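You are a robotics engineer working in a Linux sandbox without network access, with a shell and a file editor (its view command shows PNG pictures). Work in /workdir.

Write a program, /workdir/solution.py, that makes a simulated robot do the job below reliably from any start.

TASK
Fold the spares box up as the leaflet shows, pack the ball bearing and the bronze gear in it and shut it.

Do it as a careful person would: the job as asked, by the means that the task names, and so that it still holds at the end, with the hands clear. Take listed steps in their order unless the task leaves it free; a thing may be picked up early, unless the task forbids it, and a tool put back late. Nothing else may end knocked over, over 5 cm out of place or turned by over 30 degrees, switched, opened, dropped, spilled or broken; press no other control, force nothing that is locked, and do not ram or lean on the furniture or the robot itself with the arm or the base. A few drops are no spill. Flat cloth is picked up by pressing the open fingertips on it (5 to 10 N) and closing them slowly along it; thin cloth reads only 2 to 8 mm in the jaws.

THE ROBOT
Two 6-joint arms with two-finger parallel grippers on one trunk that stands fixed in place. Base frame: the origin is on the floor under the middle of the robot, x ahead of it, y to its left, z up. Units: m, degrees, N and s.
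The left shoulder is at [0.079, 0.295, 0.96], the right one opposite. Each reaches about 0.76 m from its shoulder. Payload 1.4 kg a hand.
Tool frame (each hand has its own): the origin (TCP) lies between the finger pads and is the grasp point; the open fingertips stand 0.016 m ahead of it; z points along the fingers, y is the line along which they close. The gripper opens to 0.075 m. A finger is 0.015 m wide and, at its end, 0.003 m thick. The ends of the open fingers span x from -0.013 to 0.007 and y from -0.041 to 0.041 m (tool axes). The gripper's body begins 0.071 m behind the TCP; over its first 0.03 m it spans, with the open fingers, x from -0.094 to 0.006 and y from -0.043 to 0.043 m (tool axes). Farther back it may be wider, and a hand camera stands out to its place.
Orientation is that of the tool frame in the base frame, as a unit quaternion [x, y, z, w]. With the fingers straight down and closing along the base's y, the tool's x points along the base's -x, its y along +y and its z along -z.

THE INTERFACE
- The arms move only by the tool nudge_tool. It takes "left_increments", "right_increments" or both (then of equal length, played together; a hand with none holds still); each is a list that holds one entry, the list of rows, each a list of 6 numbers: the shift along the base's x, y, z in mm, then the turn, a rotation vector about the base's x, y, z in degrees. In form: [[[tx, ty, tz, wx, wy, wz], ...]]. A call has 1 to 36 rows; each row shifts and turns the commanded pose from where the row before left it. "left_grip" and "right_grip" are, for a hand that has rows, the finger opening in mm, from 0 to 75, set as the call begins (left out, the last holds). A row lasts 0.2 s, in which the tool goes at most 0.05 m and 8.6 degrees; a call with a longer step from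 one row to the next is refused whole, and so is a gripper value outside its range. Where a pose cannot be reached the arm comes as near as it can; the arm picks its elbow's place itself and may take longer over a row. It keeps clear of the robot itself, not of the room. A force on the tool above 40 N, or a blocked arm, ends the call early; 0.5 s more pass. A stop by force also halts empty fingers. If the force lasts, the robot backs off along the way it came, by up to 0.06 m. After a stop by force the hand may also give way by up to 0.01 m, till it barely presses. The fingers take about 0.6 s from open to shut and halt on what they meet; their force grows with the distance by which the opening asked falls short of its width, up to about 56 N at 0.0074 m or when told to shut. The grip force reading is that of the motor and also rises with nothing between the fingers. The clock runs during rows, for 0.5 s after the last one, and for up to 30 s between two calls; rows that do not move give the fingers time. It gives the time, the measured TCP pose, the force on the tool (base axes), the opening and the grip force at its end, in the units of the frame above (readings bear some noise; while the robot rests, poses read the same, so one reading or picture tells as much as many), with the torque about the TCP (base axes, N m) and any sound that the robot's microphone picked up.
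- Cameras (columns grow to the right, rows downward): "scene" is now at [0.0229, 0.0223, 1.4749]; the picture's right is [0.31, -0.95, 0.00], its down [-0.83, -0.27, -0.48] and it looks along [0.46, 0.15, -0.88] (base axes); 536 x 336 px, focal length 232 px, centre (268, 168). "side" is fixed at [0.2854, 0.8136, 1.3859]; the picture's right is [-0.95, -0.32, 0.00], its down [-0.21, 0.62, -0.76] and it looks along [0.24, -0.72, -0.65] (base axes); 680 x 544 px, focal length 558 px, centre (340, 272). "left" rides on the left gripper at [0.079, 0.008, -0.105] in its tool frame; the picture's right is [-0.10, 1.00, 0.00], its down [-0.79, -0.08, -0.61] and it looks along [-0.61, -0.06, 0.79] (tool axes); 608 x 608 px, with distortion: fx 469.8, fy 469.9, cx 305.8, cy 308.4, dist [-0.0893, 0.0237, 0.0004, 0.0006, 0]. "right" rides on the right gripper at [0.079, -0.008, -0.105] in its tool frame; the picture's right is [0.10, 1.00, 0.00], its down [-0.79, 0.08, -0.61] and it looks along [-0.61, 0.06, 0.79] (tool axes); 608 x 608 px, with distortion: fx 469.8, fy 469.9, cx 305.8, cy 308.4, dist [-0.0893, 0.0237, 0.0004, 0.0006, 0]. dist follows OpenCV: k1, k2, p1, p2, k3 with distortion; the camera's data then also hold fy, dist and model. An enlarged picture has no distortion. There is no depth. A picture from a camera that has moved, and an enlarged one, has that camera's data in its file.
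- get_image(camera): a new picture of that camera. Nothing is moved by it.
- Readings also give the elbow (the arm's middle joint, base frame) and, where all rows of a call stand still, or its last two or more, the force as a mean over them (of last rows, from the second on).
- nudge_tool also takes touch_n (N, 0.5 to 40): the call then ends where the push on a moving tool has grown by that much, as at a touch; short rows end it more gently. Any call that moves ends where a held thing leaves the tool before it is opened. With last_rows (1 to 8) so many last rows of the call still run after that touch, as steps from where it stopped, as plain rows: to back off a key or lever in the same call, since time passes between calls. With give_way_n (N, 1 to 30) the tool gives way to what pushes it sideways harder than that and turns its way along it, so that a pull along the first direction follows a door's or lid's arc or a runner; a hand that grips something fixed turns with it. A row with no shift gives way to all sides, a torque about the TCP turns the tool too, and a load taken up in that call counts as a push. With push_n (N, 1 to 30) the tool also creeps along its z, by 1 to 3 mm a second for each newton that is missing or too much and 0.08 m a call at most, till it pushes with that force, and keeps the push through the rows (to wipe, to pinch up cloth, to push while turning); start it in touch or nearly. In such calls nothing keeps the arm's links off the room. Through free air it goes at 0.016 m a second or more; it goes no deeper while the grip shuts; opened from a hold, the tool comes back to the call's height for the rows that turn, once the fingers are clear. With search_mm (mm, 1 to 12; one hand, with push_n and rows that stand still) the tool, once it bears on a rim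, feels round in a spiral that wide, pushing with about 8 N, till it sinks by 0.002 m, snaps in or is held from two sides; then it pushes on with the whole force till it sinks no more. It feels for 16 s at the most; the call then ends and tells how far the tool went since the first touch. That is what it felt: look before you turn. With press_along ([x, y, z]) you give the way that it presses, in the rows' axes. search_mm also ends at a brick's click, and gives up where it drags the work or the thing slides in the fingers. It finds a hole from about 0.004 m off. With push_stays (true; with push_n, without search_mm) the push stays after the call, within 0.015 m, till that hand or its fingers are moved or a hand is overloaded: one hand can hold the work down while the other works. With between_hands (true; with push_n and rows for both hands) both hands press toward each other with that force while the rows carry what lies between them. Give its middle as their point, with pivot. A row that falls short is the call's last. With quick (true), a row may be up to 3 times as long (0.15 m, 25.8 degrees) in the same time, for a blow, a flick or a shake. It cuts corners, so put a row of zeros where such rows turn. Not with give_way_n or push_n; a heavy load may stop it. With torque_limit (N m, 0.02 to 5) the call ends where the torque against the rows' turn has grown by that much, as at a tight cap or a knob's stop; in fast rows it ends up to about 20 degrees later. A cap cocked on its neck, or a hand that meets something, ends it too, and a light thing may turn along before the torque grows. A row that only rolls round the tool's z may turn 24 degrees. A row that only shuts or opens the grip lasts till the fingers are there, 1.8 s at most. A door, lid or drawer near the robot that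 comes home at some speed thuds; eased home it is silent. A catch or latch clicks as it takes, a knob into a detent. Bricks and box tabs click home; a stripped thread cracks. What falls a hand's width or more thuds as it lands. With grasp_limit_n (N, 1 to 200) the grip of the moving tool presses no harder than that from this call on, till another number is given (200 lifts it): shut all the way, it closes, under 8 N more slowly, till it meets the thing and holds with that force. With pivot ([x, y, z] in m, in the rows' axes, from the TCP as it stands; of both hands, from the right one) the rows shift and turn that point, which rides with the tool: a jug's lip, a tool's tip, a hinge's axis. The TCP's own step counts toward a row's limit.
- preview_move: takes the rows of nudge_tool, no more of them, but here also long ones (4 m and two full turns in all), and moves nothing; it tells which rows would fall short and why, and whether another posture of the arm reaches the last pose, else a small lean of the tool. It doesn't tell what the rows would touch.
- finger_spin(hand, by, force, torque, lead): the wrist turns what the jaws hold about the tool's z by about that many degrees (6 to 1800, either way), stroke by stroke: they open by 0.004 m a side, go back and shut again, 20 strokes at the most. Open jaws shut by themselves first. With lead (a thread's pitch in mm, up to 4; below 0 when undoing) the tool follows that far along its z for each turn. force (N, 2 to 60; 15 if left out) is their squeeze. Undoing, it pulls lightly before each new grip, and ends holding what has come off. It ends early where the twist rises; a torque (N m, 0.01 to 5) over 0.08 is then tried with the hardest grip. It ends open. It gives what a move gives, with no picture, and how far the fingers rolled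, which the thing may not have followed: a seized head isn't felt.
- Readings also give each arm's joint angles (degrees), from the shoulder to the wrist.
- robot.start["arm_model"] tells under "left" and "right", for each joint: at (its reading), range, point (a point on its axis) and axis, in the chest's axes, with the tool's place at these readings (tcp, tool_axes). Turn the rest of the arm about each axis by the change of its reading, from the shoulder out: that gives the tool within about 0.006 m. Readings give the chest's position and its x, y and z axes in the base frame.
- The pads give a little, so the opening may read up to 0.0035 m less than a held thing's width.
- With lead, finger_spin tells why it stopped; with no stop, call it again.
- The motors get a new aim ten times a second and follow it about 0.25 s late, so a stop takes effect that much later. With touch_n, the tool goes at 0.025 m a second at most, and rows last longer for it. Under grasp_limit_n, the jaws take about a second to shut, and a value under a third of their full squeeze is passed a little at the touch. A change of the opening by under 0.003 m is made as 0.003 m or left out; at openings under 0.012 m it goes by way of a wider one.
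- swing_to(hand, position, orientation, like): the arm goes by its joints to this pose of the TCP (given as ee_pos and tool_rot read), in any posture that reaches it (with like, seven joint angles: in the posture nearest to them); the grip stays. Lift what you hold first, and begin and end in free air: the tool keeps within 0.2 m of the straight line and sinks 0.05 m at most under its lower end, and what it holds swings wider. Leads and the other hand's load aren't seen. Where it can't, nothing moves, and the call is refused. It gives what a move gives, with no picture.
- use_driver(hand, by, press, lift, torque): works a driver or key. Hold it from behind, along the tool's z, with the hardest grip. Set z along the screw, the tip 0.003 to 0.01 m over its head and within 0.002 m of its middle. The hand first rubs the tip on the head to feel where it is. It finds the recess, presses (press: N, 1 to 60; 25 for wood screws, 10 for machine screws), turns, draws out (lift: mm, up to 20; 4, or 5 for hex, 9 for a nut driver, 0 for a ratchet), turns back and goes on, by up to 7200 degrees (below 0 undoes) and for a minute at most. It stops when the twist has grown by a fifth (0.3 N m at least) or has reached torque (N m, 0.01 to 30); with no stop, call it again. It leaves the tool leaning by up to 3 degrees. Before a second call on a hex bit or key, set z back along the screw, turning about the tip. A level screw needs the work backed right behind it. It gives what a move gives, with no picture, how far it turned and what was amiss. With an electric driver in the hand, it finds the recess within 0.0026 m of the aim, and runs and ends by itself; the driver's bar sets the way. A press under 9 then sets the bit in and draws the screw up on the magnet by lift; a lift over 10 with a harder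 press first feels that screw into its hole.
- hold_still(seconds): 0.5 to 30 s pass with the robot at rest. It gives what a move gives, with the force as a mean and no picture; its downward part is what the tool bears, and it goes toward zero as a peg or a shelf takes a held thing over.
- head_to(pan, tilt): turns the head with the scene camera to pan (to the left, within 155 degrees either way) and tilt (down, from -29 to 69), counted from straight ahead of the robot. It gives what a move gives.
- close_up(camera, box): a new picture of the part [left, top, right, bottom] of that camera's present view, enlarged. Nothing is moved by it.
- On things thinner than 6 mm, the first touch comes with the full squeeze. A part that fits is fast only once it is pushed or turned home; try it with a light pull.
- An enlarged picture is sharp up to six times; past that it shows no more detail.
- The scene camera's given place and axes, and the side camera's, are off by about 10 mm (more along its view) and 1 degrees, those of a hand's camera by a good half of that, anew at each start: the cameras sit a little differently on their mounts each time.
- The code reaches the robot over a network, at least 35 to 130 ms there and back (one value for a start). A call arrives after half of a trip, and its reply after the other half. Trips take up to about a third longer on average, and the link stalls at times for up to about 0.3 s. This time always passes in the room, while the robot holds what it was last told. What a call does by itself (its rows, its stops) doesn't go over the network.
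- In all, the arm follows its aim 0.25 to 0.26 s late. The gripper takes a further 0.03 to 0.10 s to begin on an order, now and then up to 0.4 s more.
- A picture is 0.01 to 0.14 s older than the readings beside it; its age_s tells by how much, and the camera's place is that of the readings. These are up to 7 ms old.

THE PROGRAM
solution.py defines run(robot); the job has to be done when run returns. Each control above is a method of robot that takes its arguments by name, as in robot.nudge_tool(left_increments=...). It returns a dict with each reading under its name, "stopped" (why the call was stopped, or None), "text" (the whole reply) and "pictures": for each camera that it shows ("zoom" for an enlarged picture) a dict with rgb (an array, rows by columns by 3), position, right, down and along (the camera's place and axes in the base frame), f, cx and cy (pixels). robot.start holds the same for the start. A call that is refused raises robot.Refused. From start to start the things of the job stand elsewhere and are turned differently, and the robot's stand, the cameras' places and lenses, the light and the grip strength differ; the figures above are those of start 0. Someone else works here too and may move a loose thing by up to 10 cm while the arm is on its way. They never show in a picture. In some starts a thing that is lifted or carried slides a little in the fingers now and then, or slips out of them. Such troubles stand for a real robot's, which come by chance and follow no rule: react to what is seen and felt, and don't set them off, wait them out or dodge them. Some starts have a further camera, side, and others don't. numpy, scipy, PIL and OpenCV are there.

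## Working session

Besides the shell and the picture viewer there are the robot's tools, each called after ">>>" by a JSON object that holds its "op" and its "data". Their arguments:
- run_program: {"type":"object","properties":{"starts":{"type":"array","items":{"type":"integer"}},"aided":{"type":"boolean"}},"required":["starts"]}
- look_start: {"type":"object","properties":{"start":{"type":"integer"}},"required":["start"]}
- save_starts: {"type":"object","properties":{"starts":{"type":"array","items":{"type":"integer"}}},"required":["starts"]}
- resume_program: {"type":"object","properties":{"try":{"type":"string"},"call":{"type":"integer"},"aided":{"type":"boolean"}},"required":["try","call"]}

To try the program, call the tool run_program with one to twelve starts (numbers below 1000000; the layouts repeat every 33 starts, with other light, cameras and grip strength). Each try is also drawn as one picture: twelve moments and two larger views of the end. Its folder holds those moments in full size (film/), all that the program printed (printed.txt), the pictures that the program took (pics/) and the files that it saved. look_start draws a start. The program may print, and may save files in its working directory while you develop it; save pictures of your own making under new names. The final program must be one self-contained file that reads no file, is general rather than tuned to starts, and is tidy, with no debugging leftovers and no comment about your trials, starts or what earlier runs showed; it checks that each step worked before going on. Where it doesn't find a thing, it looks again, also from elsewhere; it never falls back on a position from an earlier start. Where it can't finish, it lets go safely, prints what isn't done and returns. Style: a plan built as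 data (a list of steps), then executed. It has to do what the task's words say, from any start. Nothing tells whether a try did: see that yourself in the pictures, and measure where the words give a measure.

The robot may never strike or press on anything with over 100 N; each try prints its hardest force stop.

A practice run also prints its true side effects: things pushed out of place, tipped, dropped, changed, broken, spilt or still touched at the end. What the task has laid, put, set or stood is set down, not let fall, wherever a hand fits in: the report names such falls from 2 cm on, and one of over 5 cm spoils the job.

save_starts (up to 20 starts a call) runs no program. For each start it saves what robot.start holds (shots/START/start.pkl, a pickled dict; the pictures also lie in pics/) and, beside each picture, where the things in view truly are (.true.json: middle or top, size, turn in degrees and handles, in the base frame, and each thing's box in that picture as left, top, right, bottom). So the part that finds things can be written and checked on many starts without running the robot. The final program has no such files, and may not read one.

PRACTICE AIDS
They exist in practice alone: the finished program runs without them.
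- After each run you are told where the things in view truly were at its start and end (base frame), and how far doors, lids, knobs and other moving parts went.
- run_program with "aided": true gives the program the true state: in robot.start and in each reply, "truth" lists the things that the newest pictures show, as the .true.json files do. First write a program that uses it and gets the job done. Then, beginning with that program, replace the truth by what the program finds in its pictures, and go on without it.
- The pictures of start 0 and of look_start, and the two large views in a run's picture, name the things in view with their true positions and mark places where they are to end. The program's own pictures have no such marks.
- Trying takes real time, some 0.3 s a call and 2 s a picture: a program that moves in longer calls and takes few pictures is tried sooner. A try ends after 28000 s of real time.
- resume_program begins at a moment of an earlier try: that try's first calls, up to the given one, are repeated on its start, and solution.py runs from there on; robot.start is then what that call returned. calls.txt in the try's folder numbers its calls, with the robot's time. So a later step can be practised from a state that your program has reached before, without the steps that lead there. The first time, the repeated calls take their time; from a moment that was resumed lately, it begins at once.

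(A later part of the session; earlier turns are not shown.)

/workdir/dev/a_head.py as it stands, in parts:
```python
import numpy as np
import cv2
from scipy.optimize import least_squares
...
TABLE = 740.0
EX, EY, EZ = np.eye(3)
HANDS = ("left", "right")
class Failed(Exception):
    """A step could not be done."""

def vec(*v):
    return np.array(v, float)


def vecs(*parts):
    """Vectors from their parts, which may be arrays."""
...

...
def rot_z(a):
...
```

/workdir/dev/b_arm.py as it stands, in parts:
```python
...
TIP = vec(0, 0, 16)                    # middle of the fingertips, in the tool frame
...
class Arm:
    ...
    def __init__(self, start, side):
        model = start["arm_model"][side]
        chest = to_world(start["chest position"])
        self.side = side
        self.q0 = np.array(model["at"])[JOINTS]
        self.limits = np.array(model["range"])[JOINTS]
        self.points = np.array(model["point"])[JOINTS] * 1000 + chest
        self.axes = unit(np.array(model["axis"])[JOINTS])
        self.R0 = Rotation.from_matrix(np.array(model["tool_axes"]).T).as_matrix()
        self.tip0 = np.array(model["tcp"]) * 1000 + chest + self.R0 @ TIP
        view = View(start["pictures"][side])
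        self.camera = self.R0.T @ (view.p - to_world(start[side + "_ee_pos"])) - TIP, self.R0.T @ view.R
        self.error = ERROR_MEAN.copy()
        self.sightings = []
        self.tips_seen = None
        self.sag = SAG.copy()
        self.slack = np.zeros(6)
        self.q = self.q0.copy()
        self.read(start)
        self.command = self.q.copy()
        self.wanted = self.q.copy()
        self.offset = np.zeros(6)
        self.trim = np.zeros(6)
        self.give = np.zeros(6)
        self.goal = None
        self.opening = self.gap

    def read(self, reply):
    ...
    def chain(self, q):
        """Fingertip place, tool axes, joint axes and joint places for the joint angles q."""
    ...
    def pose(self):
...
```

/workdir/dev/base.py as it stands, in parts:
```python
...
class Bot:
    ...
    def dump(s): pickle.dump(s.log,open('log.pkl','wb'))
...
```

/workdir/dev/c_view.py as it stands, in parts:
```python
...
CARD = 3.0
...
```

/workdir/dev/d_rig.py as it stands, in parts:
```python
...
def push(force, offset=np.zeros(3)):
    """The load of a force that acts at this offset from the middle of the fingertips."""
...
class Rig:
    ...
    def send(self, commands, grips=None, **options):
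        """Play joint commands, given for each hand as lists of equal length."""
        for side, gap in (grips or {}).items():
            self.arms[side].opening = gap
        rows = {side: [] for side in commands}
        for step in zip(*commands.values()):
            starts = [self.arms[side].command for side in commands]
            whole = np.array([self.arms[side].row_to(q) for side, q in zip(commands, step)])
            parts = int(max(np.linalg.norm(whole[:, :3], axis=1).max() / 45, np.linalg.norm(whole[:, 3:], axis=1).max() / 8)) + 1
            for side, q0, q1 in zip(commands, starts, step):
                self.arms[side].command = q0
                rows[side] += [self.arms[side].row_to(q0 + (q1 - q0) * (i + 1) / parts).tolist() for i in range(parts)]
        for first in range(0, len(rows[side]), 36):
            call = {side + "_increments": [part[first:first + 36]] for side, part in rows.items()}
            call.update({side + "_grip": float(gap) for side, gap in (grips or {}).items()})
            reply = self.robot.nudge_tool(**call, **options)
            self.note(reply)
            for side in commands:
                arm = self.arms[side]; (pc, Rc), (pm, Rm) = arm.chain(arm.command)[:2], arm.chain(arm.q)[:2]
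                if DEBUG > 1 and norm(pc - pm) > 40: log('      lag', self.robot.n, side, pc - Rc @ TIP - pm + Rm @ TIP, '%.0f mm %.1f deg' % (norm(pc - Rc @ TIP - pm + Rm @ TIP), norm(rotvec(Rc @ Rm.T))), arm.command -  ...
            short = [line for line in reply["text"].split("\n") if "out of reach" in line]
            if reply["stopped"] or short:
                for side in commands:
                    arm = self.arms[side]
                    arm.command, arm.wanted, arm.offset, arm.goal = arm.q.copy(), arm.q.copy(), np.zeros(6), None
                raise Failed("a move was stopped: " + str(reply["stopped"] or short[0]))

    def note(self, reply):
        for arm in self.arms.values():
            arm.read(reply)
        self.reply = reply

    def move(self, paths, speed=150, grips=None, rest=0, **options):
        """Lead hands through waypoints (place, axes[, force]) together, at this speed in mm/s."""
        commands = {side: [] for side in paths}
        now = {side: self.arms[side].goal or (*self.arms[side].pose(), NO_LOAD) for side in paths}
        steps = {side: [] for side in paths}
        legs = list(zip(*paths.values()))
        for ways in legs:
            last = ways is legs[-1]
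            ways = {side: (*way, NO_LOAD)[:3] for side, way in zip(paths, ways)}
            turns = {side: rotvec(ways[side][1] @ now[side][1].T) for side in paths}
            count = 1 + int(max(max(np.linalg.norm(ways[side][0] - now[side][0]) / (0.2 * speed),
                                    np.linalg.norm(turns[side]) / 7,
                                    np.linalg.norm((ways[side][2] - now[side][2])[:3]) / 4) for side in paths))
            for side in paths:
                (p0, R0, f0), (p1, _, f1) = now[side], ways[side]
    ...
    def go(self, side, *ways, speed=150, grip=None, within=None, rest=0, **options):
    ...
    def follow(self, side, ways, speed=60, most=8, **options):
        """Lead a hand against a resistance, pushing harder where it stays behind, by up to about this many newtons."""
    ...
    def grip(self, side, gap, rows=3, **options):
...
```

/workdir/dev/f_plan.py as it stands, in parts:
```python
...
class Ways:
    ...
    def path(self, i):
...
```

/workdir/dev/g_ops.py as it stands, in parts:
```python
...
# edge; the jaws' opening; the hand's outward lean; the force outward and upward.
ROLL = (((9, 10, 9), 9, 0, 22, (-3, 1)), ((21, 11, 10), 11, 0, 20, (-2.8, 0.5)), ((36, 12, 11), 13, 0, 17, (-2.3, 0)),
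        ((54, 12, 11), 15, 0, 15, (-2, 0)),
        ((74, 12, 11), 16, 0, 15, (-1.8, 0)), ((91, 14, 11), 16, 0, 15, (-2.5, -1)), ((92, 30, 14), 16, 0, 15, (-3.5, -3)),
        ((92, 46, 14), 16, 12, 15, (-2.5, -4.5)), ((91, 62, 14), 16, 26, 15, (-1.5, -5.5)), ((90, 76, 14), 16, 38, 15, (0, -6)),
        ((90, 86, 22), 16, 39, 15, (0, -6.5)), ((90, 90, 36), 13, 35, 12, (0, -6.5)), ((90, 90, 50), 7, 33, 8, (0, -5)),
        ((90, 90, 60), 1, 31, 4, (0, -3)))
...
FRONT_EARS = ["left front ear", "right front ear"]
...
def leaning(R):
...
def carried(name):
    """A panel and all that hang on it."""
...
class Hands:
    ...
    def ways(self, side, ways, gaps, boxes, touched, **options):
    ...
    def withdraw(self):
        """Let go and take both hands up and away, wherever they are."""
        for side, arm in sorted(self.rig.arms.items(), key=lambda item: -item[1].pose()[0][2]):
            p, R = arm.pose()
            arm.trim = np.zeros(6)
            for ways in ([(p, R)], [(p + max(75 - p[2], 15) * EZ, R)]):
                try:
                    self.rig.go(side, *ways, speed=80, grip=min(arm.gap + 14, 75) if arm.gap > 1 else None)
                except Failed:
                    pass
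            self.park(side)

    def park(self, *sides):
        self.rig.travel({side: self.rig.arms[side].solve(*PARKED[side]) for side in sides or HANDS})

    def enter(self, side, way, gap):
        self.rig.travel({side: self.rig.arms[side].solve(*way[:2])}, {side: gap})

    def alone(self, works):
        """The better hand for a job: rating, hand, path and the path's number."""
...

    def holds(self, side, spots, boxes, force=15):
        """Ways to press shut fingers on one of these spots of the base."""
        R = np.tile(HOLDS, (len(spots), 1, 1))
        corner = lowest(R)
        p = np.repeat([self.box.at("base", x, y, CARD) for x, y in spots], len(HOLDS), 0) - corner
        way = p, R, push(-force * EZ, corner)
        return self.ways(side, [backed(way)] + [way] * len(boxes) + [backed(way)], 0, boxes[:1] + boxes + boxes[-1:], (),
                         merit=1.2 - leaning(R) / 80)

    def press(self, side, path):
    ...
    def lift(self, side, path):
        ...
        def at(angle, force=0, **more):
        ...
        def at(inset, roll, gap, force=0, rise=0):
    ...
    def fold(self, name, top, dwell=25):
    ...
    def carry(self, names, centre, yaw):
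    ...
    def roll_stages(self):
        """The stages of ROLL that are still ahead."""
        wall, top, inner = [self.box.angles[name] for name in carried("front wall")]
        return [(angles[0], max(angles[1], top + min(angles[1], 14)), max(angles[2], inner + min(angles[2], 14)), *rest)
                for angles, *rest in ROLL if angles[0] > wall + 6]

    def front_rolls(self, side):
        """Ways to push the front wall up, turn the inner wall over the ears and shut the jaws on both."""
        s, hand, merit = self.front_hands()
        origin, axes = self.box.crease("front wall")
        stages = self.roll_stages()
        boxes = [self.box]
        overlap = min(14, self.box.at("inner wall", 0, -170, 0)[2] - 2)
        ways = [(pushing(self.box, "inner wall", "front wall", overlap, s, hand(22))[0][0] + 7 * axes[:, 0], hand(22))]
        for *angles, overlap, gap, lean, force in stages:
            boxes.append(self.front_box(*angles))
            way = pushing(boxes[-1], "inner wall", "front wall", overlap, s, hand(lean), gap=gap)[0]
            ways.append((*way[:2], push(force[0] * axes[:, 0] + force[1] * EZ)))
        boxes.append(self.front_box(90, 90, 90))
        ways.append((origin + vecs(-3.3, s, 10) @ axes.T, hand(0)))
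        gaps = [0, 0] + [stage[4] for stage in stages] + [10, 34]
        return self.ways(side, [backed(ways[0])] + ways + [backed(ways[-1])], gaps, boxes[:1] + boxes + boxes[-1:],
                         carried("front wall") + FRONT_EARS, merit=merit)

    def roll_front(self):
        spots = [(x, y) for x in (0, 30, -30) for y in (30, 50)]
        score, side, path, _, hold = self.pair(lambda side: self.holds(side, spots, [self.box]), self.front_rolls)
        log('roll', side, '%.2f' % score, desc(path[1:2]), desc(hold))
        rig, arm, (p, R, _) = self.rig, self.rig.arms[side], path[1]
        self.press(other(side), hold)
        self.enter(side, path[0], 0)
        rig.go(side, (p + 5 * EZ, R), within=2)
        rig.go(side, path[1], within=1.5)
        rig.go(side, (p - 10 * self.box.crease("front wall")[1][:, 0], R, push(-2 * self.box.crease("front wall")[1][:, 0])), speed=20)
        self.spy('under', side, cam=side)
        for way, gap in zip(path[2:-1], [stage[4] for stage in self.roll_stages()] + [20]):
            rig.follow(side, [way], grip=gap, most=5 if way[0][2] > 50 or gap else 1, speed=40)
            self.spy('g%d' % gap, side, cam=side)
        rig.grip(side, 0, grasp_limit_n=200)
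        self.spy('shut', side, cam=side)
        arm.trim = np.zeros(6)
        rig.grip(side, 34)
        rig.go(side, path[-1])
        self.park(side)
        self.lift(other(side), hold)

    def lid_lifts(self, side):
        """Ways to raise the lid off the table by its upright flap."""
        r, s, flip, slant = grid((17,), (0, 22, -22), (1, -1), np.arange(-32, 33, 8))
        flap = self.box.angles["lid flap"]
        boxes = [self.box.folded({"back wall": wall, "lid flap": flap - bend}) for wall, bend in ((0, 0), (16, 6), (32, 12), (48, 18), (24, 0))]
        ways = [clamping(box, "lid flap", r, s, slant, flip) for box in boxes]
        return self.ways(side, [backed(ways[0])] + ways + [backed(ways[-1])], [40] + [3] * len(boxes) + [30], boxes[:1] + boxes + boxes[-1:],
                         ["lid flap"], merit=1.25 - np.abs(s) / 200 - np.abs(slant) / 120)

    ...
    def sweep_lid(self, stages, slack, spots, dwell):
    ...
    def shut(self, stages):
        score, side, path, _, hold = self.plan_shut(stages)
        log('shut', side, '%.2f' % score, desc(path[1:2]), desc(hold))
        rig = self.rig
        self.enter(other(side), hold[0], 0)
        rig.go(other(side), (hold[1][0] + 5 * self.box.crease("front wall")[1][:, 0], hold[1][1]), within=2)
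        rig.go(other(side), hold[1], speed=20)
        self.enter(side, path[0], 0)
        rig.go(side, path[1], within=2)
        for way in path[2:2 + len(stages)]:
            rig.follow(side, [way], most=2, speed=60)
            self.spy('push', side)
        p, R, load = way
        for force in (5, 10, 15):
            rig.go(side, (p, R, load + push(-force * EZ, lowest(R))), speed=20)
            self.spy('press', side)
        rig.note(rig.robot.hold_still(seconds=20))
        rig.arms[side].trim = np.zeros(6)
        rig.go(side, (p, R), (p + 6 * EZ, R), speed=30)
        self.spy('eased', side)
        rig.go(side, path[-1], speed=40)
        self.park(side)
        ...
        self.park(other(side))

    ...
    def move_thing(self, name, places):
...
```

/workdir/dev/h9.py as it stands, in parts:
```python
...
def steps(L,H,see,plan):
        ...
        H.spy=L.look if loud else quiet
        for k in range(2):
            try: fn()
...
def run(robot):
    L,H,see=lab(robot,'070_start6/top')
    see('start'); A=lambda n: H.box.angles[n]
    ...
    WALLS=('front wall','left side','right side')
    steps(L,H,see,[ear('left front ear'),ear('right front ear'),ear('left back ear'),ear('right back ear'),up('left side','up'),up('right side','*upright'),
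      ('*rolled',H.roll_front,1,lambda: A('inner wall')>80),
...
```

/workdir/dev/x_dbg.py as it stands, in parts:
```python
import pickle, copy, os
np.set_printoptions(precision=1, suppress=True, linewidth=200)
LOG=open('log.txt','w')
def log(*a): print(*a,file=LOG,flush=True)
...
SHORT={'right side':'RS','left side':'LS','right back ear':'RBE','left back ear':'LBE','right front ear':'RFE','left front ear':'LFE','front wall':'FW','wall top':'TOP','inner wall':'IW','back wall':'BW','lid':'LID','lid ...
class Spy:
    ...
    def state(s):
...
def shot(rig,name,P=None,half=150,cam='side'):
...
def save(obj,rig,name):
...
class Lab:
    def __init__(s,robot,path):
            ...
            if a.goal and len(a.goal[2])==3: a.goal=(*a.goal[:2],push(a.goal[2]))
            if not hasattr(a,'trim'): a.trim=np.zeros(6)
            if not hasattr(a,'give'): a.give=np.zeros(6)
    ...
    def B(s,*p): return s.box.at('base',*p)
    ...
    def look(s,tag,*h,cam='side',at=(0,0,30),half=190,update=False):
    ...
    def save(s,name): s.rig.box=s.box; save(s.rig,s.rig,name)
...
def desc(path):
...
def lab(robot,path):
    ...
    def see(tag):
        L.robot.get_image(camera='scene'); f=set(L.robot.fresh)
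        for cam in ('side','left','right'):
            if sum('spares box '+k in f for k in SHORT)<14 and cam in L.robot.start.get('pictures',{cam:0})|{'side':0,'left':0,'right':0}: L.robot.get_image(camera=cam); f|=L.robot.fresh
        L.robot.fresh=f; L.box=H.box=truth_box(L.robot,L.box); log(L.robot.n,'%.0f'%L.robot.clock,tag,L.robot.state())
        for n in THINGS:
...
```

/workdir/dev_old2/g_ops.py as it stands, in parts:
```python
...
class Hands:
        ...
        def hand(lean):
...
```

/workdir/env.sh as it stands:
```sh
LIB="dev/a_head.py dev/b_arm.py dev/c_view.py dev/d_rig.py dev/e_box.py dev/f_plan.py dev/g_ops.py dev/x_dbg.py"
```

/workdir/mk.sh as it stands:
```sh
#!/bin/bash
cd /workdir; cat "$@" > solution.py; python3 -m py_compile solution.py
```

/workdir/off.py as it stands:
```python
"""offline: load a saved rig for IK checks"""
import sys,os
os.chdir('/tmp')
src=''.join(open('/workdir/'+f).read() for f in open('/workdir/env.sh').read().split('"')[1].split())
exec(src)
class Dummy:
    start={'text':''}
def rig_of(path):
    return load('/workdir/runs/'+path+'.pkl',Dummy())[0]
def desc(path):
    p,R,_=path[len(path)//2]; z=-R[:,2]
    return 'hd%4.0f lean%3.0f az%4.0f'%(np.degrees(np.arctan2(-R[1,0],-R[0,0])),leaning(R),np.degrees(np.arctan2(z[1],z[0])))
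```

```bash
cd /workdir
python3 - <<'E'
s=open('dev/g_ops.py').read()
a=s.index('ROLL = ('); b=s.index('PAD = ')
s=s[:a]+'''ROLL = (((9, 10, 9), 9, 0, 22, (-2.6, 1)), ((21, 11, 10), 12, 0, 20, (-2.8, 0.5)), ((36, 12, 11), 15, 0, 17, (-2.3, 0)),
        ((54, 12, 11), 17, 20, 15, (-2.2, 0)), ((74, 10, 10), 18, 42, 15, (-1.8, 0)), ((90, 12, 11), 18, 42, 15, (-2.5, -1)),
        ((91, 30, 14), 18, 42, 15, (-3.5, -3)), ((91, 48, 14), 18, 42, 15, (-2, -4.5)), ((90, 66, 14), 18, 42, 15, (-0.5, -6)),
        ((90, 82, 14), 18, 42, 15, (0, -7)), ((90, 90, 42), 16, 29, 12, (-3, -8)), ((90, 90, 62), 13, 22, 6, (-4, -6)))
'''+s[b:]
s=s.replace("max(angles[2], inner + min(angles[2], 14))","max(angles[2], inner + 1.4 * min(angles[2], 14))")
s=s.replace('''        ways.append((origin + vecs(-3.3, s, 10) @ axes.T, hand(0)))''','''        ways.append((origin + vecs(-3.3, s, 13) @ axes.T, hand(0), push(-3 * axes[:, 0] - 2 * EZ)))''')
s=s.replace("[stage[4] for stage in self.roll_stages()] + [20]):","[stage[4] for stage in self.roll_stages()] + [14]):")
s=s.replace("most=5 if way[0][2] > 50 or gap else 1, speed=40)","most=3 if gap else 1, speed=40)")
s=s.replace('''        arm.trim = np.zeros(6)
        rig.grip(side, 34)
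        rig.go(side, path[-1])''','''        arm.trim = np.zeros(6)
        rig.go(side, arm.pose())
        rig.grip(side, 30)
        self.spy('open', side, cam=side)
        rig.go(side, path[-1])''')
s=s.replace("(hold[1][0] + 5","(hold[1][0] + 5")
open('dev/g_ops.py','w').write(s)
s=open('dev/h9.py').read()
s=s.replace("070_start6/top","072_start6/upright")
s=s.replace("[ear('left front ear'),ear('right front ear'),ear('left back ear'),ear('right back ear'),up('left side','up'),up('right side','*upright'),","[")
s=s.replace("for k in range(2):","for k in range(1 if 'rolled' in tag else 2):")
open('dev/h9.py','w').write(s)
E
cat > /tmp/o2.py <<'E'
exec(open('/workdir/off.py').read())
L=Lab(Dummy(),'072_start6/upright'); H=Hands(L.rig,L.box)
w=H.front_rolls('right'); print(w.score[:3],w.marks[0])
o,ax=H.box.centre,rot_z(H.box.yaw)
for (p,R,l),st in zip(w.path(0)[2:],H.roll_stages()+[(0,0,0,0,14)]):
    d=R[:,1]*np.sign(R[:,1]@ax[:,1])*st[4]/2
    print(np.round(st[:5]),'inner',(ax.T@(p+d-o))[1:],'outer',(ax.T@(p-d-o))[1:])
E
python3 /tmp/o2.py; . ./env.sh; ./mk.sh $LIB dev/h9.py
```

```text
[1.  1.  0.9] [0.9 1.3 1.3 1.3]
[ 9. 11. 27.  9.  0.] inner [-160.    33.6] outer [-160.    33.6]
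[21. 12. 29. 12.  0.] inner [-148.6   47.5] outer [-148.6   47.5]
[36. 13. 30. 15.  0.] inner [-130.    60.9] outer [-130.    60.9]
[54. 13. 30. 17. 20.] inner [-106.9   70.7] outer [-126.3   65.5]
[74. 11. 29. 18. 42.] inner [-83.6  76.3] outer [-124.2   65.4]
[90. 13. 30. 18. 42.] inner [-61.2  74. ] outer [-101.8   63.2]
[91. 30. 34. 18. 42.] inner [-51.6  65.5] outer [-92.2  54.6]
[91. 48. 34. 18. 42.] inner [-47.   56.7] outer [-87.6  45.8]
[90. 66. 34. 18. 42.] inner [-45.8  47.7] outer [-86.4  36.8]
[90. 82. 34. 18. 42.] inner [-46.5  38.9] outer [-87.1  28. ]
[90 90 42 16 29] inner [-48.3  30.3] outer [-76.6  24.3]
[90 90 62 13 22] inner [-53.9  21. ] outer [-75.8  18.7]
[ 0  0  0  0 14] inner [-66.2  14.5] outer [-80.2  14.5]
```

>>> {"op": "resume_program", "data": {"try": "072_start6", "call": 759, "aided": true}}

```text
start 6: the program ran to its end; ended at 1958 s after 62 calls; force stops 0; side effects: none; picture: runs/073_start6/film.png
truly, at the start (base frame, m): spares box middle [0.448, 0.044, 0.741], turned -16.0 degrees; ball bearing middle [0.58, -0.178, 0.749], turned -97.0 degrees; spares box inside top [0.449, 0.046, 0.743], turned -16.0 degrees; bronze gear middle [0.361, -0.182, 0.748], turned 30.0 degrees; spares box left side middle [0.353, 0.072, 0.741], turned to 0.0 degrees (shut 90.0, open 0.0); spares box left back ear middle [0.382, 0.167, 0.741], turned to 0.0 degrees (shut 90.0, open 0.0); spares box inner wall middle [0.406, -0.101, 0.741], turned to 0.0 degrees (shut 90.0, open 0.0); spares box left front ear middle [0.325, -0.026, 0.741], turned to -0.0 degrees (shut 90.0, open 0.0); spares box wall top middle [0.413, -0.076, 0.741], turned to -0.0 degrees (shut 90.0, open 0.0); spares box front wall middle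 [0.42, -0.051, 0.741], turned to -0.0 degrees (shut 90.0, open 0.0); spares box back wall middle [0.477, 0.139, 0.741], turned to -0.0 degrees (shut 90.0, open 0.0); spares box left lid wing middle [0.419, 0.257, 0.741], turned to 0.0 degrees (shut 90.0, open 0.0); spares box right front ear middle [0.515, -0.082, 0.741], turned to -0.0 degrees (shut 90.0, open 0.0); spares box lid middle [0.503, 0.229, 0.741], turned to 0.0 degrees (shut 90.0, open 0.0); spares box right side middle [0.544, 0.016, 0.741], turned to 0.0 degrees (shut 90.0, open 0.0); spares box right back ear middle [0.571, 0.111, 0.741], turned to 0.0 degrees (shut 90.0, open 0.0)
truly, at the end (base frame, m): spares box middle [0.421, 0.06, 0.741], turned 16.0 degrees; ball bearing middle [0.58, -0.178, 0.749], turned -97.0 degrees; spares box inside top [0.421, 0.061, 0.743], turned 16.0 degrees; bronze gear middle [0.361, -0.182, 0.748], turned 30.0 degrees; spares box lid flap middle [0.345, 0.332, 0.742], turned to 0.0 degrees (shut 90.0, open 0.0); spares box lid middle [0.369, 0.246, 0.742], turned to -0.0 degrees (shut 90.0, open 0.0); spares box left lid wing middle [0.282, 0.224, 0.742], turned to 0.1 degrees (shut 90.0, open 0.0); spares box right lid wing middle [0.454, 0.273, 0.742], turned to 0.0 degrees (shut 90.0, open 0.0); spares box left back ear middle [0.351, 0.114, 0.765], turned to 93.5 degrees (shut 90.0, open 0.0); spares box back wall middle [0.394, 0.155, 0.742], turned to 0.0 degrees (shut 90.0, open 0.0); spares box right back ear middle [0.453, 0.142, 0.766], turned to 96.7 degrees (shut 90.0, open 0.0); spares box left side middle [0.346, 0.039, 0.764], turned to 86.5 degrees (shut 90.0, open 0.0); spares box right side middle [0.497, 0.081, 0.764], turned to 84.7 degrees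 (shut 90.0, open 0.0); spares box left front ear middle [0.394, -0.025, 0.766], turned to 88.6 degrees (shut 90.0, open 0.0); spares box wall top middle [0.45, -0.041, 0.78], turned to 41.3 degrees (shut 90.0, open 0.0); spares box inner wall middle [0.445, -0.026, 0.799], turned to 41.9 degrees (shut 90.0, open 0.0)
truly, parts that move: spares box left side turns from 90 (shut) to 0 (open) degrees: 0 at the start, 0 to 92 on the way, 86.5 at the end; spares box left back ear turns from 90 (shut) to 0 (open) degrees: 0 at the start, -9.9 to 156.5 on the way, 93.5 at the end; spares box inner wall turns from 90 (shut) to 0 (open) degrees: 0 at the start, 0 to 80.4 on the way, 41.9 at the end; spares box left front ear turns from 90 (shut) to 0 (open) degrees: -0 at the start, -9.9 to 154.4 on the way, 88.6 at the end; spares box wall top turns from 90 (shut) to 0 (open) degrees: -0 at the start, -0 to 76.6 on the way, 41.3 at the end; spares box front wall turns from 90 (shut) to 0 (open) degrees: -0 at the start, -0.1 to 90.7 on the way, 50.6 at the end; spares box back wall turns from 90 (shut) to 0 (open) degrees: -0 at the start, -1.2 to 0.2 on the way, 0 at the end; spares box left lid wing turns from 90 (shut) to 0 (open) degrees: 0 at the start, 0 to 0.1 on the way, 0.1 at the end
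```

```bash
cd /workdir; ./L 120 | sed -E 's/box \[42., 60, .\] 16.0//; s/RBE -?[0-9]+\?? LBE -?[0-9]+\?? //'
```

```text
/workdir/runs/073_start6
763 1896 start  RS 85? LS 86 RFE 90? LFE 92 TOP 1? IW 15
roll right 0.69 hd  13 lean 23 az -90 hd  30 lean 12 az 120
776 1919.4 h00 under R p[   1.7 -170.8    4.3] e[-0.4 -2.   0.7] F[ 2.2 -2.9  0.1] g0.0  RS 85 LS 86 RFE 90 LFE 92 IW 15
779 1921.5 h01 g0 R p[   1.7 -159.6   34.2] e[-0.4  0.2  1.2] F[ 0.2 -2.4 -1. ] g0.0  RS 85 LS 86 RFE 90 LFE 92 FW 10 TOP 7 IW 26
782 1923.4 h02 g0 R p[   1.5 -145.3   50.2] e[-0.2  3.   3.4] F[ 0.4 -3.1 -0.8] g0.0  RS 85 LS 86 RFE 90 LFE 92 FW 17 TOP 12 IW 35
785 1925.3 h03 g0 R p[   1.2 -134.5   59.5] e[-0.1 -4.7 -0.7] F[ 0.3 -2.4  0.2] g0.0  RS 85 LS 86 RFE 90 LFE 92 FW 24 TOP 14 IW 39
788 1927.0 h04 g20 R p[   0.3 -116.3   70.7] e[-1.3  0.1  3.2] F[-3.2 -5.4  1.4] g19.8  RS 85 LS 86 RFE 90 LFE 92 FW 43 TOP 16 IW 48
791 1928.7 h05 g42 R p[   1.2 -100.6   71.2] e[-1.6  3.1  1. ] F[-3.1 -3.5  1.4] g41.8  RS 85 LS 86 RFE 90 LFE 92 FW 70 TOP 13 IW 41
794 1930.6 h06 g42 R p[  1.3 -75.9  67.8] e[-2.1  5.4 -0.2] F[-3.5 -3.6  1.9] g41.8  RS 85 LS 86 RFE 91 LFE 92 FW 91 TOP 12 IW 38
797 1932.3 h07 g42 R p[  0.9 -68.8  58. ] e[-3.   3.  -1.4] F[-2.5 -4.3  3.4] g41.8  RS 85 LS 86 RFE 92 LFE 92 FW 91 TOP 23 IW 49
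800 1934.0 h08 g42 R p[  0.8 -66.8  44.1] e[-3.   0.5 -6.5] F[-1.2 -0.7  5.2] g41.8  RS 85 LS 86 RFE 93 LFE 92 FW 91 TOP 45 IW 54
803 1935.7 h09 g42 R p[  3.4 -67.5  27.7] e[ -0.3  -1.1 -14. ] F[-0.9  0.3  3.9] g42.2  RS 87 LS 87 RFE 89 LFE 89 FW 86 TOP 70 IW 56
806 1937.4 h10 g42 R p[  3.5 -67.4  26.1] e[ 0.4  0.  -7. ] F[-0.5  2.   3.5] g42.2  RS 87 LS 87 RFE 89 LFE 89 FW 86 TOP 71 IW 58
809 1939.6 h11 g29 R p[  4.2 -63.8  23.6] e[ 1.6 -0.8 -3.7] F[-2.7 -3.3  3.8] g29.3  RS 88 LS 88 RFE 90 LFE 89 FW 88 TOP 72 IW 70
   ## STOPPED stopped in row 4 (right hand): the held thing left the tool; the commanded pose is now the measured one
FAILED   ~~~~~~~~~^^^^^^^^^^^^^^^^^^^^^^^^^^^^
  File "solution.py", line 481, in send
    raise Failed("a move was stopped: " + str(reply["stopped"] or short[0]))
<run_path>.Failed: a move was stopped: stopped in row 4 (right hand): the held thing left the tool; the commanded pose is now the measured one

811 1941.7 h12 f L p[-28.8  27.1   4.9] e[ 0.1 -0.8  1.4] F[-0.3  2.   4.6] g0.0 R p[  4.2 -68.   21.9] e[0. 0. 0.] F[ 0.  -0.1  0. ] g21.3  RS 88 LS 88 RFE 89 LFE 89 FW 88 TOP 77 IW 80
821 1958 *rolled  RS 85 LS 86 RFE 88? LFE 89 FW 51? TOP 41 IW 42
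```

```bash
cd /workdir; python3 - <<'E'
s=open('dev/g_ops.py').read()
s=s.replace('''            rig.follow(side, [way], grip=gap, most=3 if gap else 1, speed=40)
''','''            with suppress(Slipped):
                rig.follow(side, [way], grip=gap, most=3 if gap else 1, speed=40)
''')
s=s.replace('''        rig.go(side, arm.pose())
        rig.grip(side, 30)
''','''        rig.grip(side, 30)
        rig.go(side, arm.pose())
''')
open('dev/g_ops.py','w').write(s)
s=open('dev/a_head.py').read()
s=s.replace("import numpy as np\n","from contextlib import suppress\n\nimport numpy as np\n")
s=s.replace('''def vec(*v):''','''class Slipped(Failed):
    """What the jaws held has left them."""


def vec(*v):''',1)
open('dev/a_head.py','w').write(s)
s=open('dev/d_rig.py').read()
s=s.replace('''                raise Failed("a move was stopped: " + str(reply["stopped"] or short[0]))''','''                reason = str(reply["stopped"] or short[0])
                raise (Slipped if "left the tool" in reason else Failed)("a move was stopped: " + reason)''')
open('dev/d_rig.py','w').write(s)
E
. ./env.sh; ./mk.sh $LIB dev/h9.py
```

```text
(no output)
```

>>> {"op": "resume_program", "data": {"try": "072_start6", "call": 759, "aided": true}}

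```text
start 6: the program ran to its end; ended at 2285 s after 283 calls; force stops 0; side effects: none; picture: runs/074_start6/film.png
truly, at the start (base frame, m): spares box middle [0.448, 0.044, 0.741], turned -16.0 degrees; ball bearing middle [0.58, -0.178, 0.749], turned -97.0 degrees; spares box inside top [0.449, 0.046, 0.743], turned -16.0 degrees; bronze gear middle [0.361, -0.182, 0.748], turned 30.0 degrees; spares box left side middle [0.353, 0.072, 0.741], turned to 0.0 degrees (shut 90.0, open 0.0); spares box left back ear middle [0.382, 0.167, 0.741], turned to 0.0 degrees (shut 90.0, open 0.0); spares box inner wall middle [0.406, -0.101, 0.741], turned to 0.0 degrees (shut 90.0, open 0.0); spares box left front ear middle [0.325, -0.026, 0.741], turned to -0.0 degrees (shut 90.0, open 0.0); spares box wall top middle [0.413, -0.076, 0.741], turned to -0.0 degrees (shut 90.0, open 0.0); spares box front wall middle [0.42, -0.051, 0.741], turned to -0.0 degrees (shut 90.0, open 0.0); spares box back wall middle [0.477, 0.139, 0.741], turned to -0.0 degrees (shut 90.0, open 0.0); spares box left lid wing middle [0.419, 0.257, 0.741], turned to 0.0 degrees (shut 90.0, open 0.0); spares box right front ear middle [0.515, -0.082, 0.741], turned to -0.0 degrees (shut 90.0, open 0.0); spares box lid middle [0.503, 0.229, 0.741], turned to 0.0 degrees (shut 90.0, open 0.0); spares box right side middle [0.544, 0.016, 0.741], turned to 0.0 degrees (shut 90.0, open 0.0); spares box right back ear middle [0.571, 0.111, 0.741], turned to 0.0 degrees (shut 90.0, open 0.0)
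truly, at the end (base frame, m): spares box middle [0.492, -0.169, 0.742], turned 29.0 degrees; ball bearing middle [0.425, -0.395, 0.749], turned -97.0 degrees; spares box inside top [0.491, -0.168, 0.743], turned 29.0 degrees; bronze gear middle [0.336, -0.399, 0.748], turned 31.0 degrees; spares box left side middle [0.424, -0.206, 0.764], turned to 88.6 degrees (shut 90.0, open 0.0); spares box left back ear middle [0.412, -0.131, 0.765], turned to 93.2 degrees (shut 90.0, open 0.0); spares box wall top middle [0.527, -0.234, 0.787], turned to 77.5 degrees (shut 90.0, open 0.0); spares box inner wall middle [0.525, -0.231, 0.766], turned to 101.3 degrees (shut 90.0, open 0.0); spares box front wall middle [0.529, -0.237, 0.764], turned to 89.5 degrees (shut 90.0, open 0.0); spares box lid flap middle [0.358, 0.075, 0.753], turned to 37.6 degrees (shut 90.0, open 0.0); spares box left lid wing middle [0.319, -0.04, 0.742], turned to 0.4 degrees (shut 90.0, open 0.0); spares box back wall middle [0.444, -0.082, 0.742], turned to -0.1 degrees (shut 90.0, open 0.0); black thumb nut middle [0.395, 0.573, 0.747], turned -90.0 degrees; spares box right back ear middle [0.503, -0.083, 0.765], turned to 96.3 degrees (shut 90.0, open 0.0); spares box right side middle [0.559, -0.132, 0.764], turned to 88.6 degrees (shut 90.0, open 0.0); spares box right lid wing middle [0.476, 0.045, 0.742], turned to 0.2 degrees (shut 90.0, open 0.0)
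truly, parts that move: spares box left side turns from 90 (shut) to 0 (open) degrees: 0 at the start, 0 to 89.9 on the way, 88.6 at the end; spares box left back ear turns from 90 (shut) to 0 (open) degrees: 0 at the start, 0 to 93.5 on the way, 93.2 at the end; spares box inner wall turns from 90 (shut) to 0 (open) degrees: 0 at the start, 0 to 104.9 on the way, 101.3 at the end; spares box left front ear turns from 90 (shut) to 0 (open) degrees: -0 at the start, -0 to 103.7 on the way, 89.6 at the end; spares box wall top turns from 90 (shut) to 0 (open) degrees: -0 at the start, -0 to 96.4 on the way, 77.5 at the end; spares box front wall turns from 90 (shut) to 0 (open) degrees: -0 at the start, -0 to 91.2 on the way, 89.5 at the end; spares box back wall turns from 90 (shut) to 0 (open) degrees: -0 at the start, -0.3 to 1.8 on the way, -0.1 at the end; spares box left lid wing turns from 90 (shut) to 0 (open) degrees: 0 at the start, 0 to 0.4 on the way, 0.4 at the end
```

```bash
cd /workdir; ./L 130 | sed -E 's/box \[42., 60, .\] 16.0//; s/RBE -?[0-9]+\?? LBE -?[0-9]+\?? //; s/RS [0-9]+\?? LS [0-9]+\?? RFE [0-9]+\?? LFE [0-9]+\?? //'
```

```text
/workdir/runs/074_start6
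763 1896 start  TOP 1? IW 15
roll right 0.69 hd  13 lean 23 az -90 hd  30 lean 12 az 120
772 1914.5 h00 under R p[   1.3 -170.     3.9] e[-0.8 -1.2  0.3] F[ 4.  -2.3 -0.5] g0.0  TOP 1 IW 16
775 1916.7 h01 g0 R p[   1.9 -157.5   34.9] e[-0.2  2.2  1.9] F[ 0.2 -2.6 -1.7] g0.0  FW 12 TOP 8 IW 27
778 1918.6 h02 g0 R p[   1.3 -147.2   47.1] e[-0.5  1.2  0.3] F[ 1.2 -2.9 -1.8] g0.0  FW 18 TOP 11 IW 33
781 1920.5 h03 g0 R p[   1.  -134.    60.4] e[-0.3 -4.2  0.1] F[ 0.5 -2.8 -1.1] g0.0  FW 28 TOP 12 IW 35
784 1922.2 h04 g20 R p[   0.8 -116.8   71.9] e[-0.8 -0.4  4.5] F[-3.7 -3.9  1.8] g19.8  FW 49 TOP 13 IW 38
787 1923.9 h05 g42 R p[  -0.8 -101.7   68.9] e[-3.5  2.  -1.3] F[-2.7 -3.3  2.3] g41.8  FW 78 TOP 7 IW 27
790 1925.8 h06 g42 R p[  1.9 -85.   65.5] e[-1.6 -3.6 -2.5] F[-3.2 -5.6  1.9] g41.4  FW 91 TOP 10 IW 30
793 1927.5 h07 g42 R p[  1.1 -75.4  57.1] e[-2.8 -3.7 -2.3] F[-3.2 -6.8  3.2] g41.4  FW 91 TOP 29 IW 38
796 1929.3 h08 g42 R p[  3.2 -65.4  45.1] e[-0.6  1.9 -5.5] F[ 0.3 -3.   5.7] g41.8  FW 91 TOP 59 IW 36
799 1931.1 h09 g42 R p[  3.3 -66.4  42. ] e[-0.3  0.   0.3] F[ 0.4 -2.7  7.7] g41.8  FW 91 TOP 59 IW 42
802 1932.8 h10 g42 R p[  5.5 -68.3  18.6] e[  2.4  -0.9 -14.6] F[-0.2  0.3  3.7] g41.8  FW 87 TOP 87 IW 50
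805 1934.3 h11 g29 R p[  5.4 -63.   18.3] e[ 2.8  0.  -9. ] F[-1.  -4.2  3.4] g29.3  FW 88 TOP 89 IW 57
   ## STOPPED stopped in row 3 (right hand): the held thing left the tool; the commanded pose is now the measured one
808 1936.2 h12 g22 R p[  5.7 -67.3  18. ] e[0. 0. 0.] F[-0.8  1.   1.4] g21.3  FW 89 TOP 96 IW 61
811 1937.9 h13 g14 R p[  4.5 -62.3  23.5] e[ 4.5 10.9  9. ] F[-2.  -4.5  0.1] g15.2 box [418, 66, 4] 16.0 tilt 2 FW 89 TOP 78 IW 90 BW 2
814 1939.3 h14 shut R p[  0.6 -59.4  20.9] e[ 0.6 13.8  6.4] F[-3.2 -3.1 -1.6] g8.7 box [413, 71, 3] 16.0 FW 90 TOP 75 IW 105
818 1942.2 h15 open R p[  1.6 -47.   25. ] e[-1.1  4.2  0.1] F[-3.1 -2.9 -0.1] g30.0 box [412, 74, 2] 16.0 FW 90 TOP 76 IW 103
826 1955 *rolled box [412, 74, 2] 16.0 FW 90? TOP 76 IW 103?
== saved rolled at call 826
827 1955.2 h16 p box [412, 74, 2] 16.0 FW 90? TOP 76 IW 103?
take ball bearing right 1.04 hd  30 lean 20 az-150 hd  30 lean 20 az-150
842 1976.6 h17 gripped R p[  94.4 -288.7    4.5] e[ 1.5 -0.1 -0.2] F[-3.9  0.   1.2] g51.3 box [412, 74, 2] 16.0 FW 90 TOP 76 IW 103
855 1994.7 h18 set R p[-113.8 -459.3    2.9] e[-1.4  1.4 -1.8] F[-0.3 -0.1  6. ] g51.3 box [412, 74, 2] 16.0 FW 90? TOP 76 IW 103?
862 2001 aside box [412, 74, 2] 16.0 FW 90? TOP 76 IW 103?
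take bronze gear right 1.33 hd -45 lean  0 az-180 hd -45 lean  0 az-180
869 2012.8 h19 gripped R p[-118.7 -229.1    2.4] e[ 1.7  0.5 -0.1] F[-1.2 -0.4  3.4] g54.0 box [412, 74, 2] 16.0 FW 90 TOP 76 IW 103
879 2027.1 h20 set R p[-200.8 -433.3    2.7] e[-0.2  0.1  0.2] F[ 0.8 -1.   7.7] g54.0 box [412, 74, 2] 16.0 FW 90? TOP 76 IW 103?
886 2034 aside box [412, 74, 2] 16.0 FW 90? TOP 76 IW 103?
carry right 0.97
903 2064 *lidstation box [491, -165, 2] 30.0 FW 90 TOP 77 IW 102
== saved lidstation at call 903
904 2063.7 h21 p box [491, -165, 2] 30.0 FW 90 TOP 77 IW 102
pinch lid flap right 52 0.84 hd  30 lean  9 az-179
   edge 0.5 g36.1 S1 | g31.5 S6 | 2: g31.5 S5>7 | 13: g27.4 S0>0
925 2093 stroke box [492, -166, 1] 30.0 FW 90 TOP 77 IW 102
   edge -0.2 g36.9 S0 | g34.6 S6 | 2: g34.6 S5>9 | 13: g31.9 S9>9 | 28: g31.9 S9>9 | 52: g31.9 S9>9
947 2122 stroke box [493, -167, 1] 30.0 FW 90 TOP 77 IW 101 FLAP 22
fold lid flap left 1.18 hd  29 lean 12 az  90 hd -15 lean  0 az-180
FAILED ^^^^^^^^^^^^^^^^^^^^^
  File "solution.py", line 540, in go
    self.settle(side, within=within)
    ~~~~~~~~~~~^^^^^^^^^^^^^^^^^^^^^
  File "solution.py", line 535, in settle
    raise Failed(f"something is in the way of the {side} hand")
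<run_path>.Failed: something is in the way of the left hand

963 2168.1 h22 f L p[ 15.8 279.7  33.2] e[ 20.5 -26.3  31.1] F[ 0.1  0.  -0.9] g0.0 R p[-21.8 142.1   2.4] e[ 2.9 -0.1 -0.6] F[-1.7 -0.8 21.2] g0.0 box [493, -167, 2] 30.0 FW 90? TOP 78 IW 101 FLAP 12
973 2184 flap box [493, -167, 2] 30.0 FW 90 TOP 78 IW 101 FLAP 12
fold lid flap left 0.75 hd  -0 lean 36 az  90 hd -60 lean  0 az-180
988 2221.0 h23 before L p[ -2.9 308.7   5.1] e[ 2.6 -0.6  2.7] F[ 0.2 -0.6  0.6] g0.0 box [492, -169, 2] 29.0 FW 90 TOP 78 IW 101 FLAP 12
991 2223.0 h24 push L p[ 19.3 222.8  75.6] e[ 24.8 -77.8  64. ] F[-0.1  0.2 -0.6] g0.0 box [492, -170, 2] 29.0 FW 90 TOP 78 IW 101 FLAP 38
994 2224.7 h25 push L p[ 18.5 227.9  76. ] e[ 24.  -66.5  55.4] F[ 1.3 -0.9 -1.4] g0.0 box [492, -170, 2] 29.0 FW 90 TOP 78 IW 101 FLAP 38
997 2226.4 h26 push L p[ 12.1 228.6  74.1] e[ 18.5 -57.4  48.4] F[ 0.   0.5 -1.5] g0.0 box [492, -170, 2] 29.0 FW 90 TOP 78 IW 101 FLAP 38
1000 2228.1 h27 push L p[  9.4 219.8  75.4] e[ 17.8 -56.4  49.2] F[-1.7  0.8  0.6] g0.0 box [492, -170, 2] 29.0 FW 90 TOP 78 IW 101 FLAP 38
1003 2229.7 h28 push L p[  9.9 211.   73.1] e[ 17.6 -55.   47.3] F[-3.   1.4  0.3] g0.0 box [492, -170, 2] 29.0 FW 90 TOP 78 IW 101 FLAP 38
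1006 2231.4 h29 push L p[ 11.5 207.9  68. ] e[ 17.3 -49.1  42.1] F[-3.4  1.2 -0.2] g0.0 box [492, -170, 2] 29.0 FW 90 TOP 78 IW 101 FLAP 38
1009 2233.1 h30 push L p[ 10.8 205.8  56.7] e[ 16.5 -42.4  34.6] F[-1.5  0.9  0. ] g0.0 box [492, -170, 2] 29.0 FW 90 TOP 78 IW 101 FLAP 38
1012 2234.8 h31 push L p[  8.3 208.6  42.8] e[ 14.  -33.4  26.8] F[-2.   0.9  0.4] g0.0 box [492, -170, 2] 29.0 FW 90 TOP 78 IW 101 FLAP 38
1015 2236.5 h32 push L p[  8.  213.5  29.3] e[ 11.4 -25.   21.1] F[-1.6  0.4  0.7] g0.0 box [492, -170, 2] 29.0 FW 90? TOP 78 IW 101 FLAP 38
1018 2238.1 h33 more 17.4 8.1 L p[  9.4 215.3  24.6] e[ 12.9 -23.2  16.4] F[-1.3  0.3  0.8] g0.0 box [492, -170, 2] 29.0 FW 90? TOP 78 IW 101 FLAP 38
1021 2239.6 h34 more 13.0 10.1 L p[ 10.  219.   20.7] e[ 13.5 -19.6  12.5] F[ 0.  -0.6  0.7] g0.0 box [492, -170, 2] 29.0 FW 90? TOP 78 IW 101 FLAP 38
1024 2241.1 h35 more 9.7 12.1 L p[ 10.1 222.3  16.5] e[ 13.6 -16.2   8.3] F[ 0.6 -0.2  1.1] g0.0 box [492, -170, 2] 29.0 FW 90? TOP 78 IW 101 FLAP 38
1027 2242.6 h36 more 6.0 13.9 L p[  8.1 227.8  11.7] e[ 11.6 -10.7   3.5] F[0.5 0.6 0.9] g0.0 box [492, -170, 2] 29.0 FW 90 TOP 78 IW 101 FLAP 38
1030 2244.1 h37 more 1.9 14.4 L p[  4.9 232.    9.4] e[ 8.4 -6.5  1.2] F[ 0.5 -0.1  0.7] g0.0 box [492, -170, 2] 29.0 FW 90 TOP 78 IW 101 FLAP 38
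1034 2271.3 h38 dwelt L p[ -0.5 226.8  15.6] e[  3.  -11.8   7.4] F[ 0.2 -0.6 -0.9] g0.0 box [492, -169, 2] 29.0 FW 90? TOP 78 IW 101 FLAP 38
1042 2285 flap box [492, -169, 2] 29.0 FW 90 TOP 78 IW 101 FLAP 38
```

```bash
cd /workdir
python3 - <<'E'
s=open('dev/d_rig.py').read()
a=s.index('            if reply["stopped"] or short:'); b=s.index('    def note(')
s=s[:a]+'''            if reply["stopped"] or short:
                self.stopped(commands, str(reply["stopped"] or short[0]))

    def stopped(self, moving, reason):
        """A stop puts the commands where the hands are. After a slip the hand that stood still presses on as it did."""
        slipped = "left the tool" in reason
        before = {side: [arm.command] for side, arm in self.arms.items() if side not in moving and slipped}
        for side, arm in self.arms.items():
            if side in moving or self.reply["stopped"]:
                arm.command, arm.exact = arm.q.copy(), False
                if side not in before:
                    arm.wanted, arm.offset, arm.give, arm.goal = arm.q.copy(), np.zeros(6), np.zeros(6), None
        if before:
            self.send(before)
        raise (Slipped if slipped else Failed)("a move was stopped: " + reason)

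    def renew(self, side):
        """Tell the robot outright where a hand in free air is to be, so that its command is known again."""
        arm = self.arms[side]
        p, R = arm.chain(arm.command)[:2]
        self.note(self.robot.swing_to(hand=side, position=((p - R @ TIP + TABLE * EZ) / 1000).tolist(),
                                      orientation=Rotation.from_matrix(R).as_quat().tolist()))
        arm.exact = True

'''+s[b:]
open('dev/d_rig.py','w').write(s)
s=open('dev/b_arm.py').read()
s=s.replace("        self.goal = None\n","        self.goal = None\n        self.exact = True\n")
open('dev/b_arm.py','w').write(s)
s=open('dev/g_ops.py').read()
s=s.replace('''for side in sides or HANDS})
''','''for side in sides or HANDS})
        for side in sides or HANDS:
            if not self.rig.arms[side].exact:
                self.rig.renew(side)
''')
s=s.replace('''    def holds(self, side, spots, boxes, force=15):
        """Ways to press shut fingers on one of these spots of the base."""''','''    def holds(self, side, spots, boxes, force=15, height=CARD, touched=()):
        """Ways to press shut fingers on one of these spots of the base."""''')
s=s.replace('''self.box.at("base", x, y, CARD) for x, y in spots''','''self.box.at("base", x, y, height) for x, y in spots''')
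s=s.replace('''boxes[:1] + boxes + boxes[-1:], (),
                         merit=1.2 - leaning(R) / 80)''','''boxes[:1] + boxes + boxes[-1:], touched,
                         merit=1.2 - leaning(R) / 80)''')
s=s.replace('''    def lid_lifts(''','''    def seat(self, x):
        score, side, path, _ = self.alone(lambda side: self.holds(side, [(x, -71.5)], [self.box], 20, 49.5, carried("front wall") + FRONT_EARS))
        log('seat', side, '%.2f' % score, desc(path[1:2]))
        self.press(side, path)
        self.spy('pressed', side, cam=side)
        self.rig.note(self.rig.robot.hold_still(seconds=3))
        log(self.rig.reply['text'])
        self.lift(side, path)

    def lid_lifts(''')
open('dev/g_ops.py','w').write(s)
s=open('dev/x_dbg.py').read()
s=s.replace("import pickle, copy, os\n","import pickle, copy, os, time\nT0=time.time()\n")
s=s.replace("            if not hasattr(a,'trim')","            if not hasattr(a,'exact'): a.exact=True\n            if not hasattr(a,'trim')")
s=s.replace('''        L.robot.get_image(camera='scene'); f=set(L.robot.fresh)
''','''        pic=shot(L.rig,'s%04d'%L.robot.n,L.B(0,60,20),270,'scene'); f=set(L.robot.fresh); n=L.robot.n-1
''')
s=s.replace("log(L.robot.n,'%.0f'%L.robot.clock,tag,L.robot.state())","log(L.robot.n,'%.0f'%L.robot.clock,'w%.0f'%(time.time()-T0),tag,L.robot.state())\n        pickle.dump(({k:v for k,v in pic.items() if k!='rgb'},L.box.centre,L.box.yaw,L.box.angles,L.robot.T),open('s%04d.pkl'%n,'wb'))")
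s=s.replace("if sum('spares box '+k in f for k in SHORT)<14 and","if sum('spares box '+k in f for k in SHORT)<14 and (cam=='side' or len(f)<8) and")
open('dev/x_dbg.py','w').write(s)
E
cat > dev/h9.py <<'E'
DEBUG=1
def steps(L,H,see,plan):
    import traceback
    quiet=lambda *a,**k: None
    for tag,fn,loud,done in plan:
        H.spy=L.look if loud else quiet
        for k in range(2):
            try: fn()
            except Exception as e:
                log('FAILED',traceback.format_exc()[-300:]); L.look('f','left','right'); H.withdraw()
            see(tag)
            if done is None or done(): break
        else: return
        if tag[0]=='*': L.save(tag[1:]); L.look('p')
def run(robot):
    log('wall',time.strftime('%X'))
    L,H,see=lab(robot,'074_start6/lidstation')
    for h in HANDS: L.rig.renew(h)
    see('start'); A=lambda n: H.box.angles[n]
    WALLS=('front wall','left side','right side')
    steps(L,H,see,[
      ('seat',lambda: H.seat(0),1,None),
      ('flap',lambda: H.fold('lid flap',172,25),1,lambda: A('lid flap')>85),
      ('wing',lambda: H.fold('left lid wing',156,25),0,lambda: A('left lid wing')>80),
      ('*wings',lambda: H.fold('right lid wing',156,25),0,lambda: A('right lid wing')>80),
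      ('carry',lambda: H.carry(WALLS+('lid flap',),(420,-40),-10),0,None),
      ('lift',H.lift_lid,1,lambda: A('back wall')>10),
      ('*swept',lambda: H.sweep_lid([(35,10),(55,11),(72,11),(88,12)],[(70,5),(45,0)],[(x,y) for x in(0,30,-30) for y in(-25,-45)],20),1,None),
      ('pack',lambda: H.move_thing('ball bearing',[H.box.at('base',30,2,3)]),0,None),
      ('*packed',lambda: H.move_thing('bronze gear',[H.box.at('base',-30,2,3)]),0,None),
      ('*shut',lambda: H.shut([(72,8),(90,14),(90,32),(90,50),(90,65),(90,78),(90,90)]),1,None)])
    log('wall',time.strftime('%X'))
E
. ./env.sh; ./mk.sh $LIB dev/h9.py; cat > /tmp/o2.py <<'E'
exec(open('/workdir/off.py').read())
L=Lab(Dummy(),'074_start6/lidstation'); H=Hands(L.rig,L.box)
r=H.alone(lambda side: H.holds(side, [(0, -71.5)], [H.box], 20, 49.5, carried("front wall") + FRONT_EARS)); print(r[0],r[1],desc(r[2][1:2]))
for h,a in L.rig.arms.items(): print(a.command-a.q)
E
python3 /tmp/o2.py
```

```text
1.0737499999999998 right hd -31 lean 12 az 180
[-1.6 -7.2 14.7 -7.4  9.9 -2.7]
[-1.  -0.7  0.7 -1.1  0.8  0.7]
```

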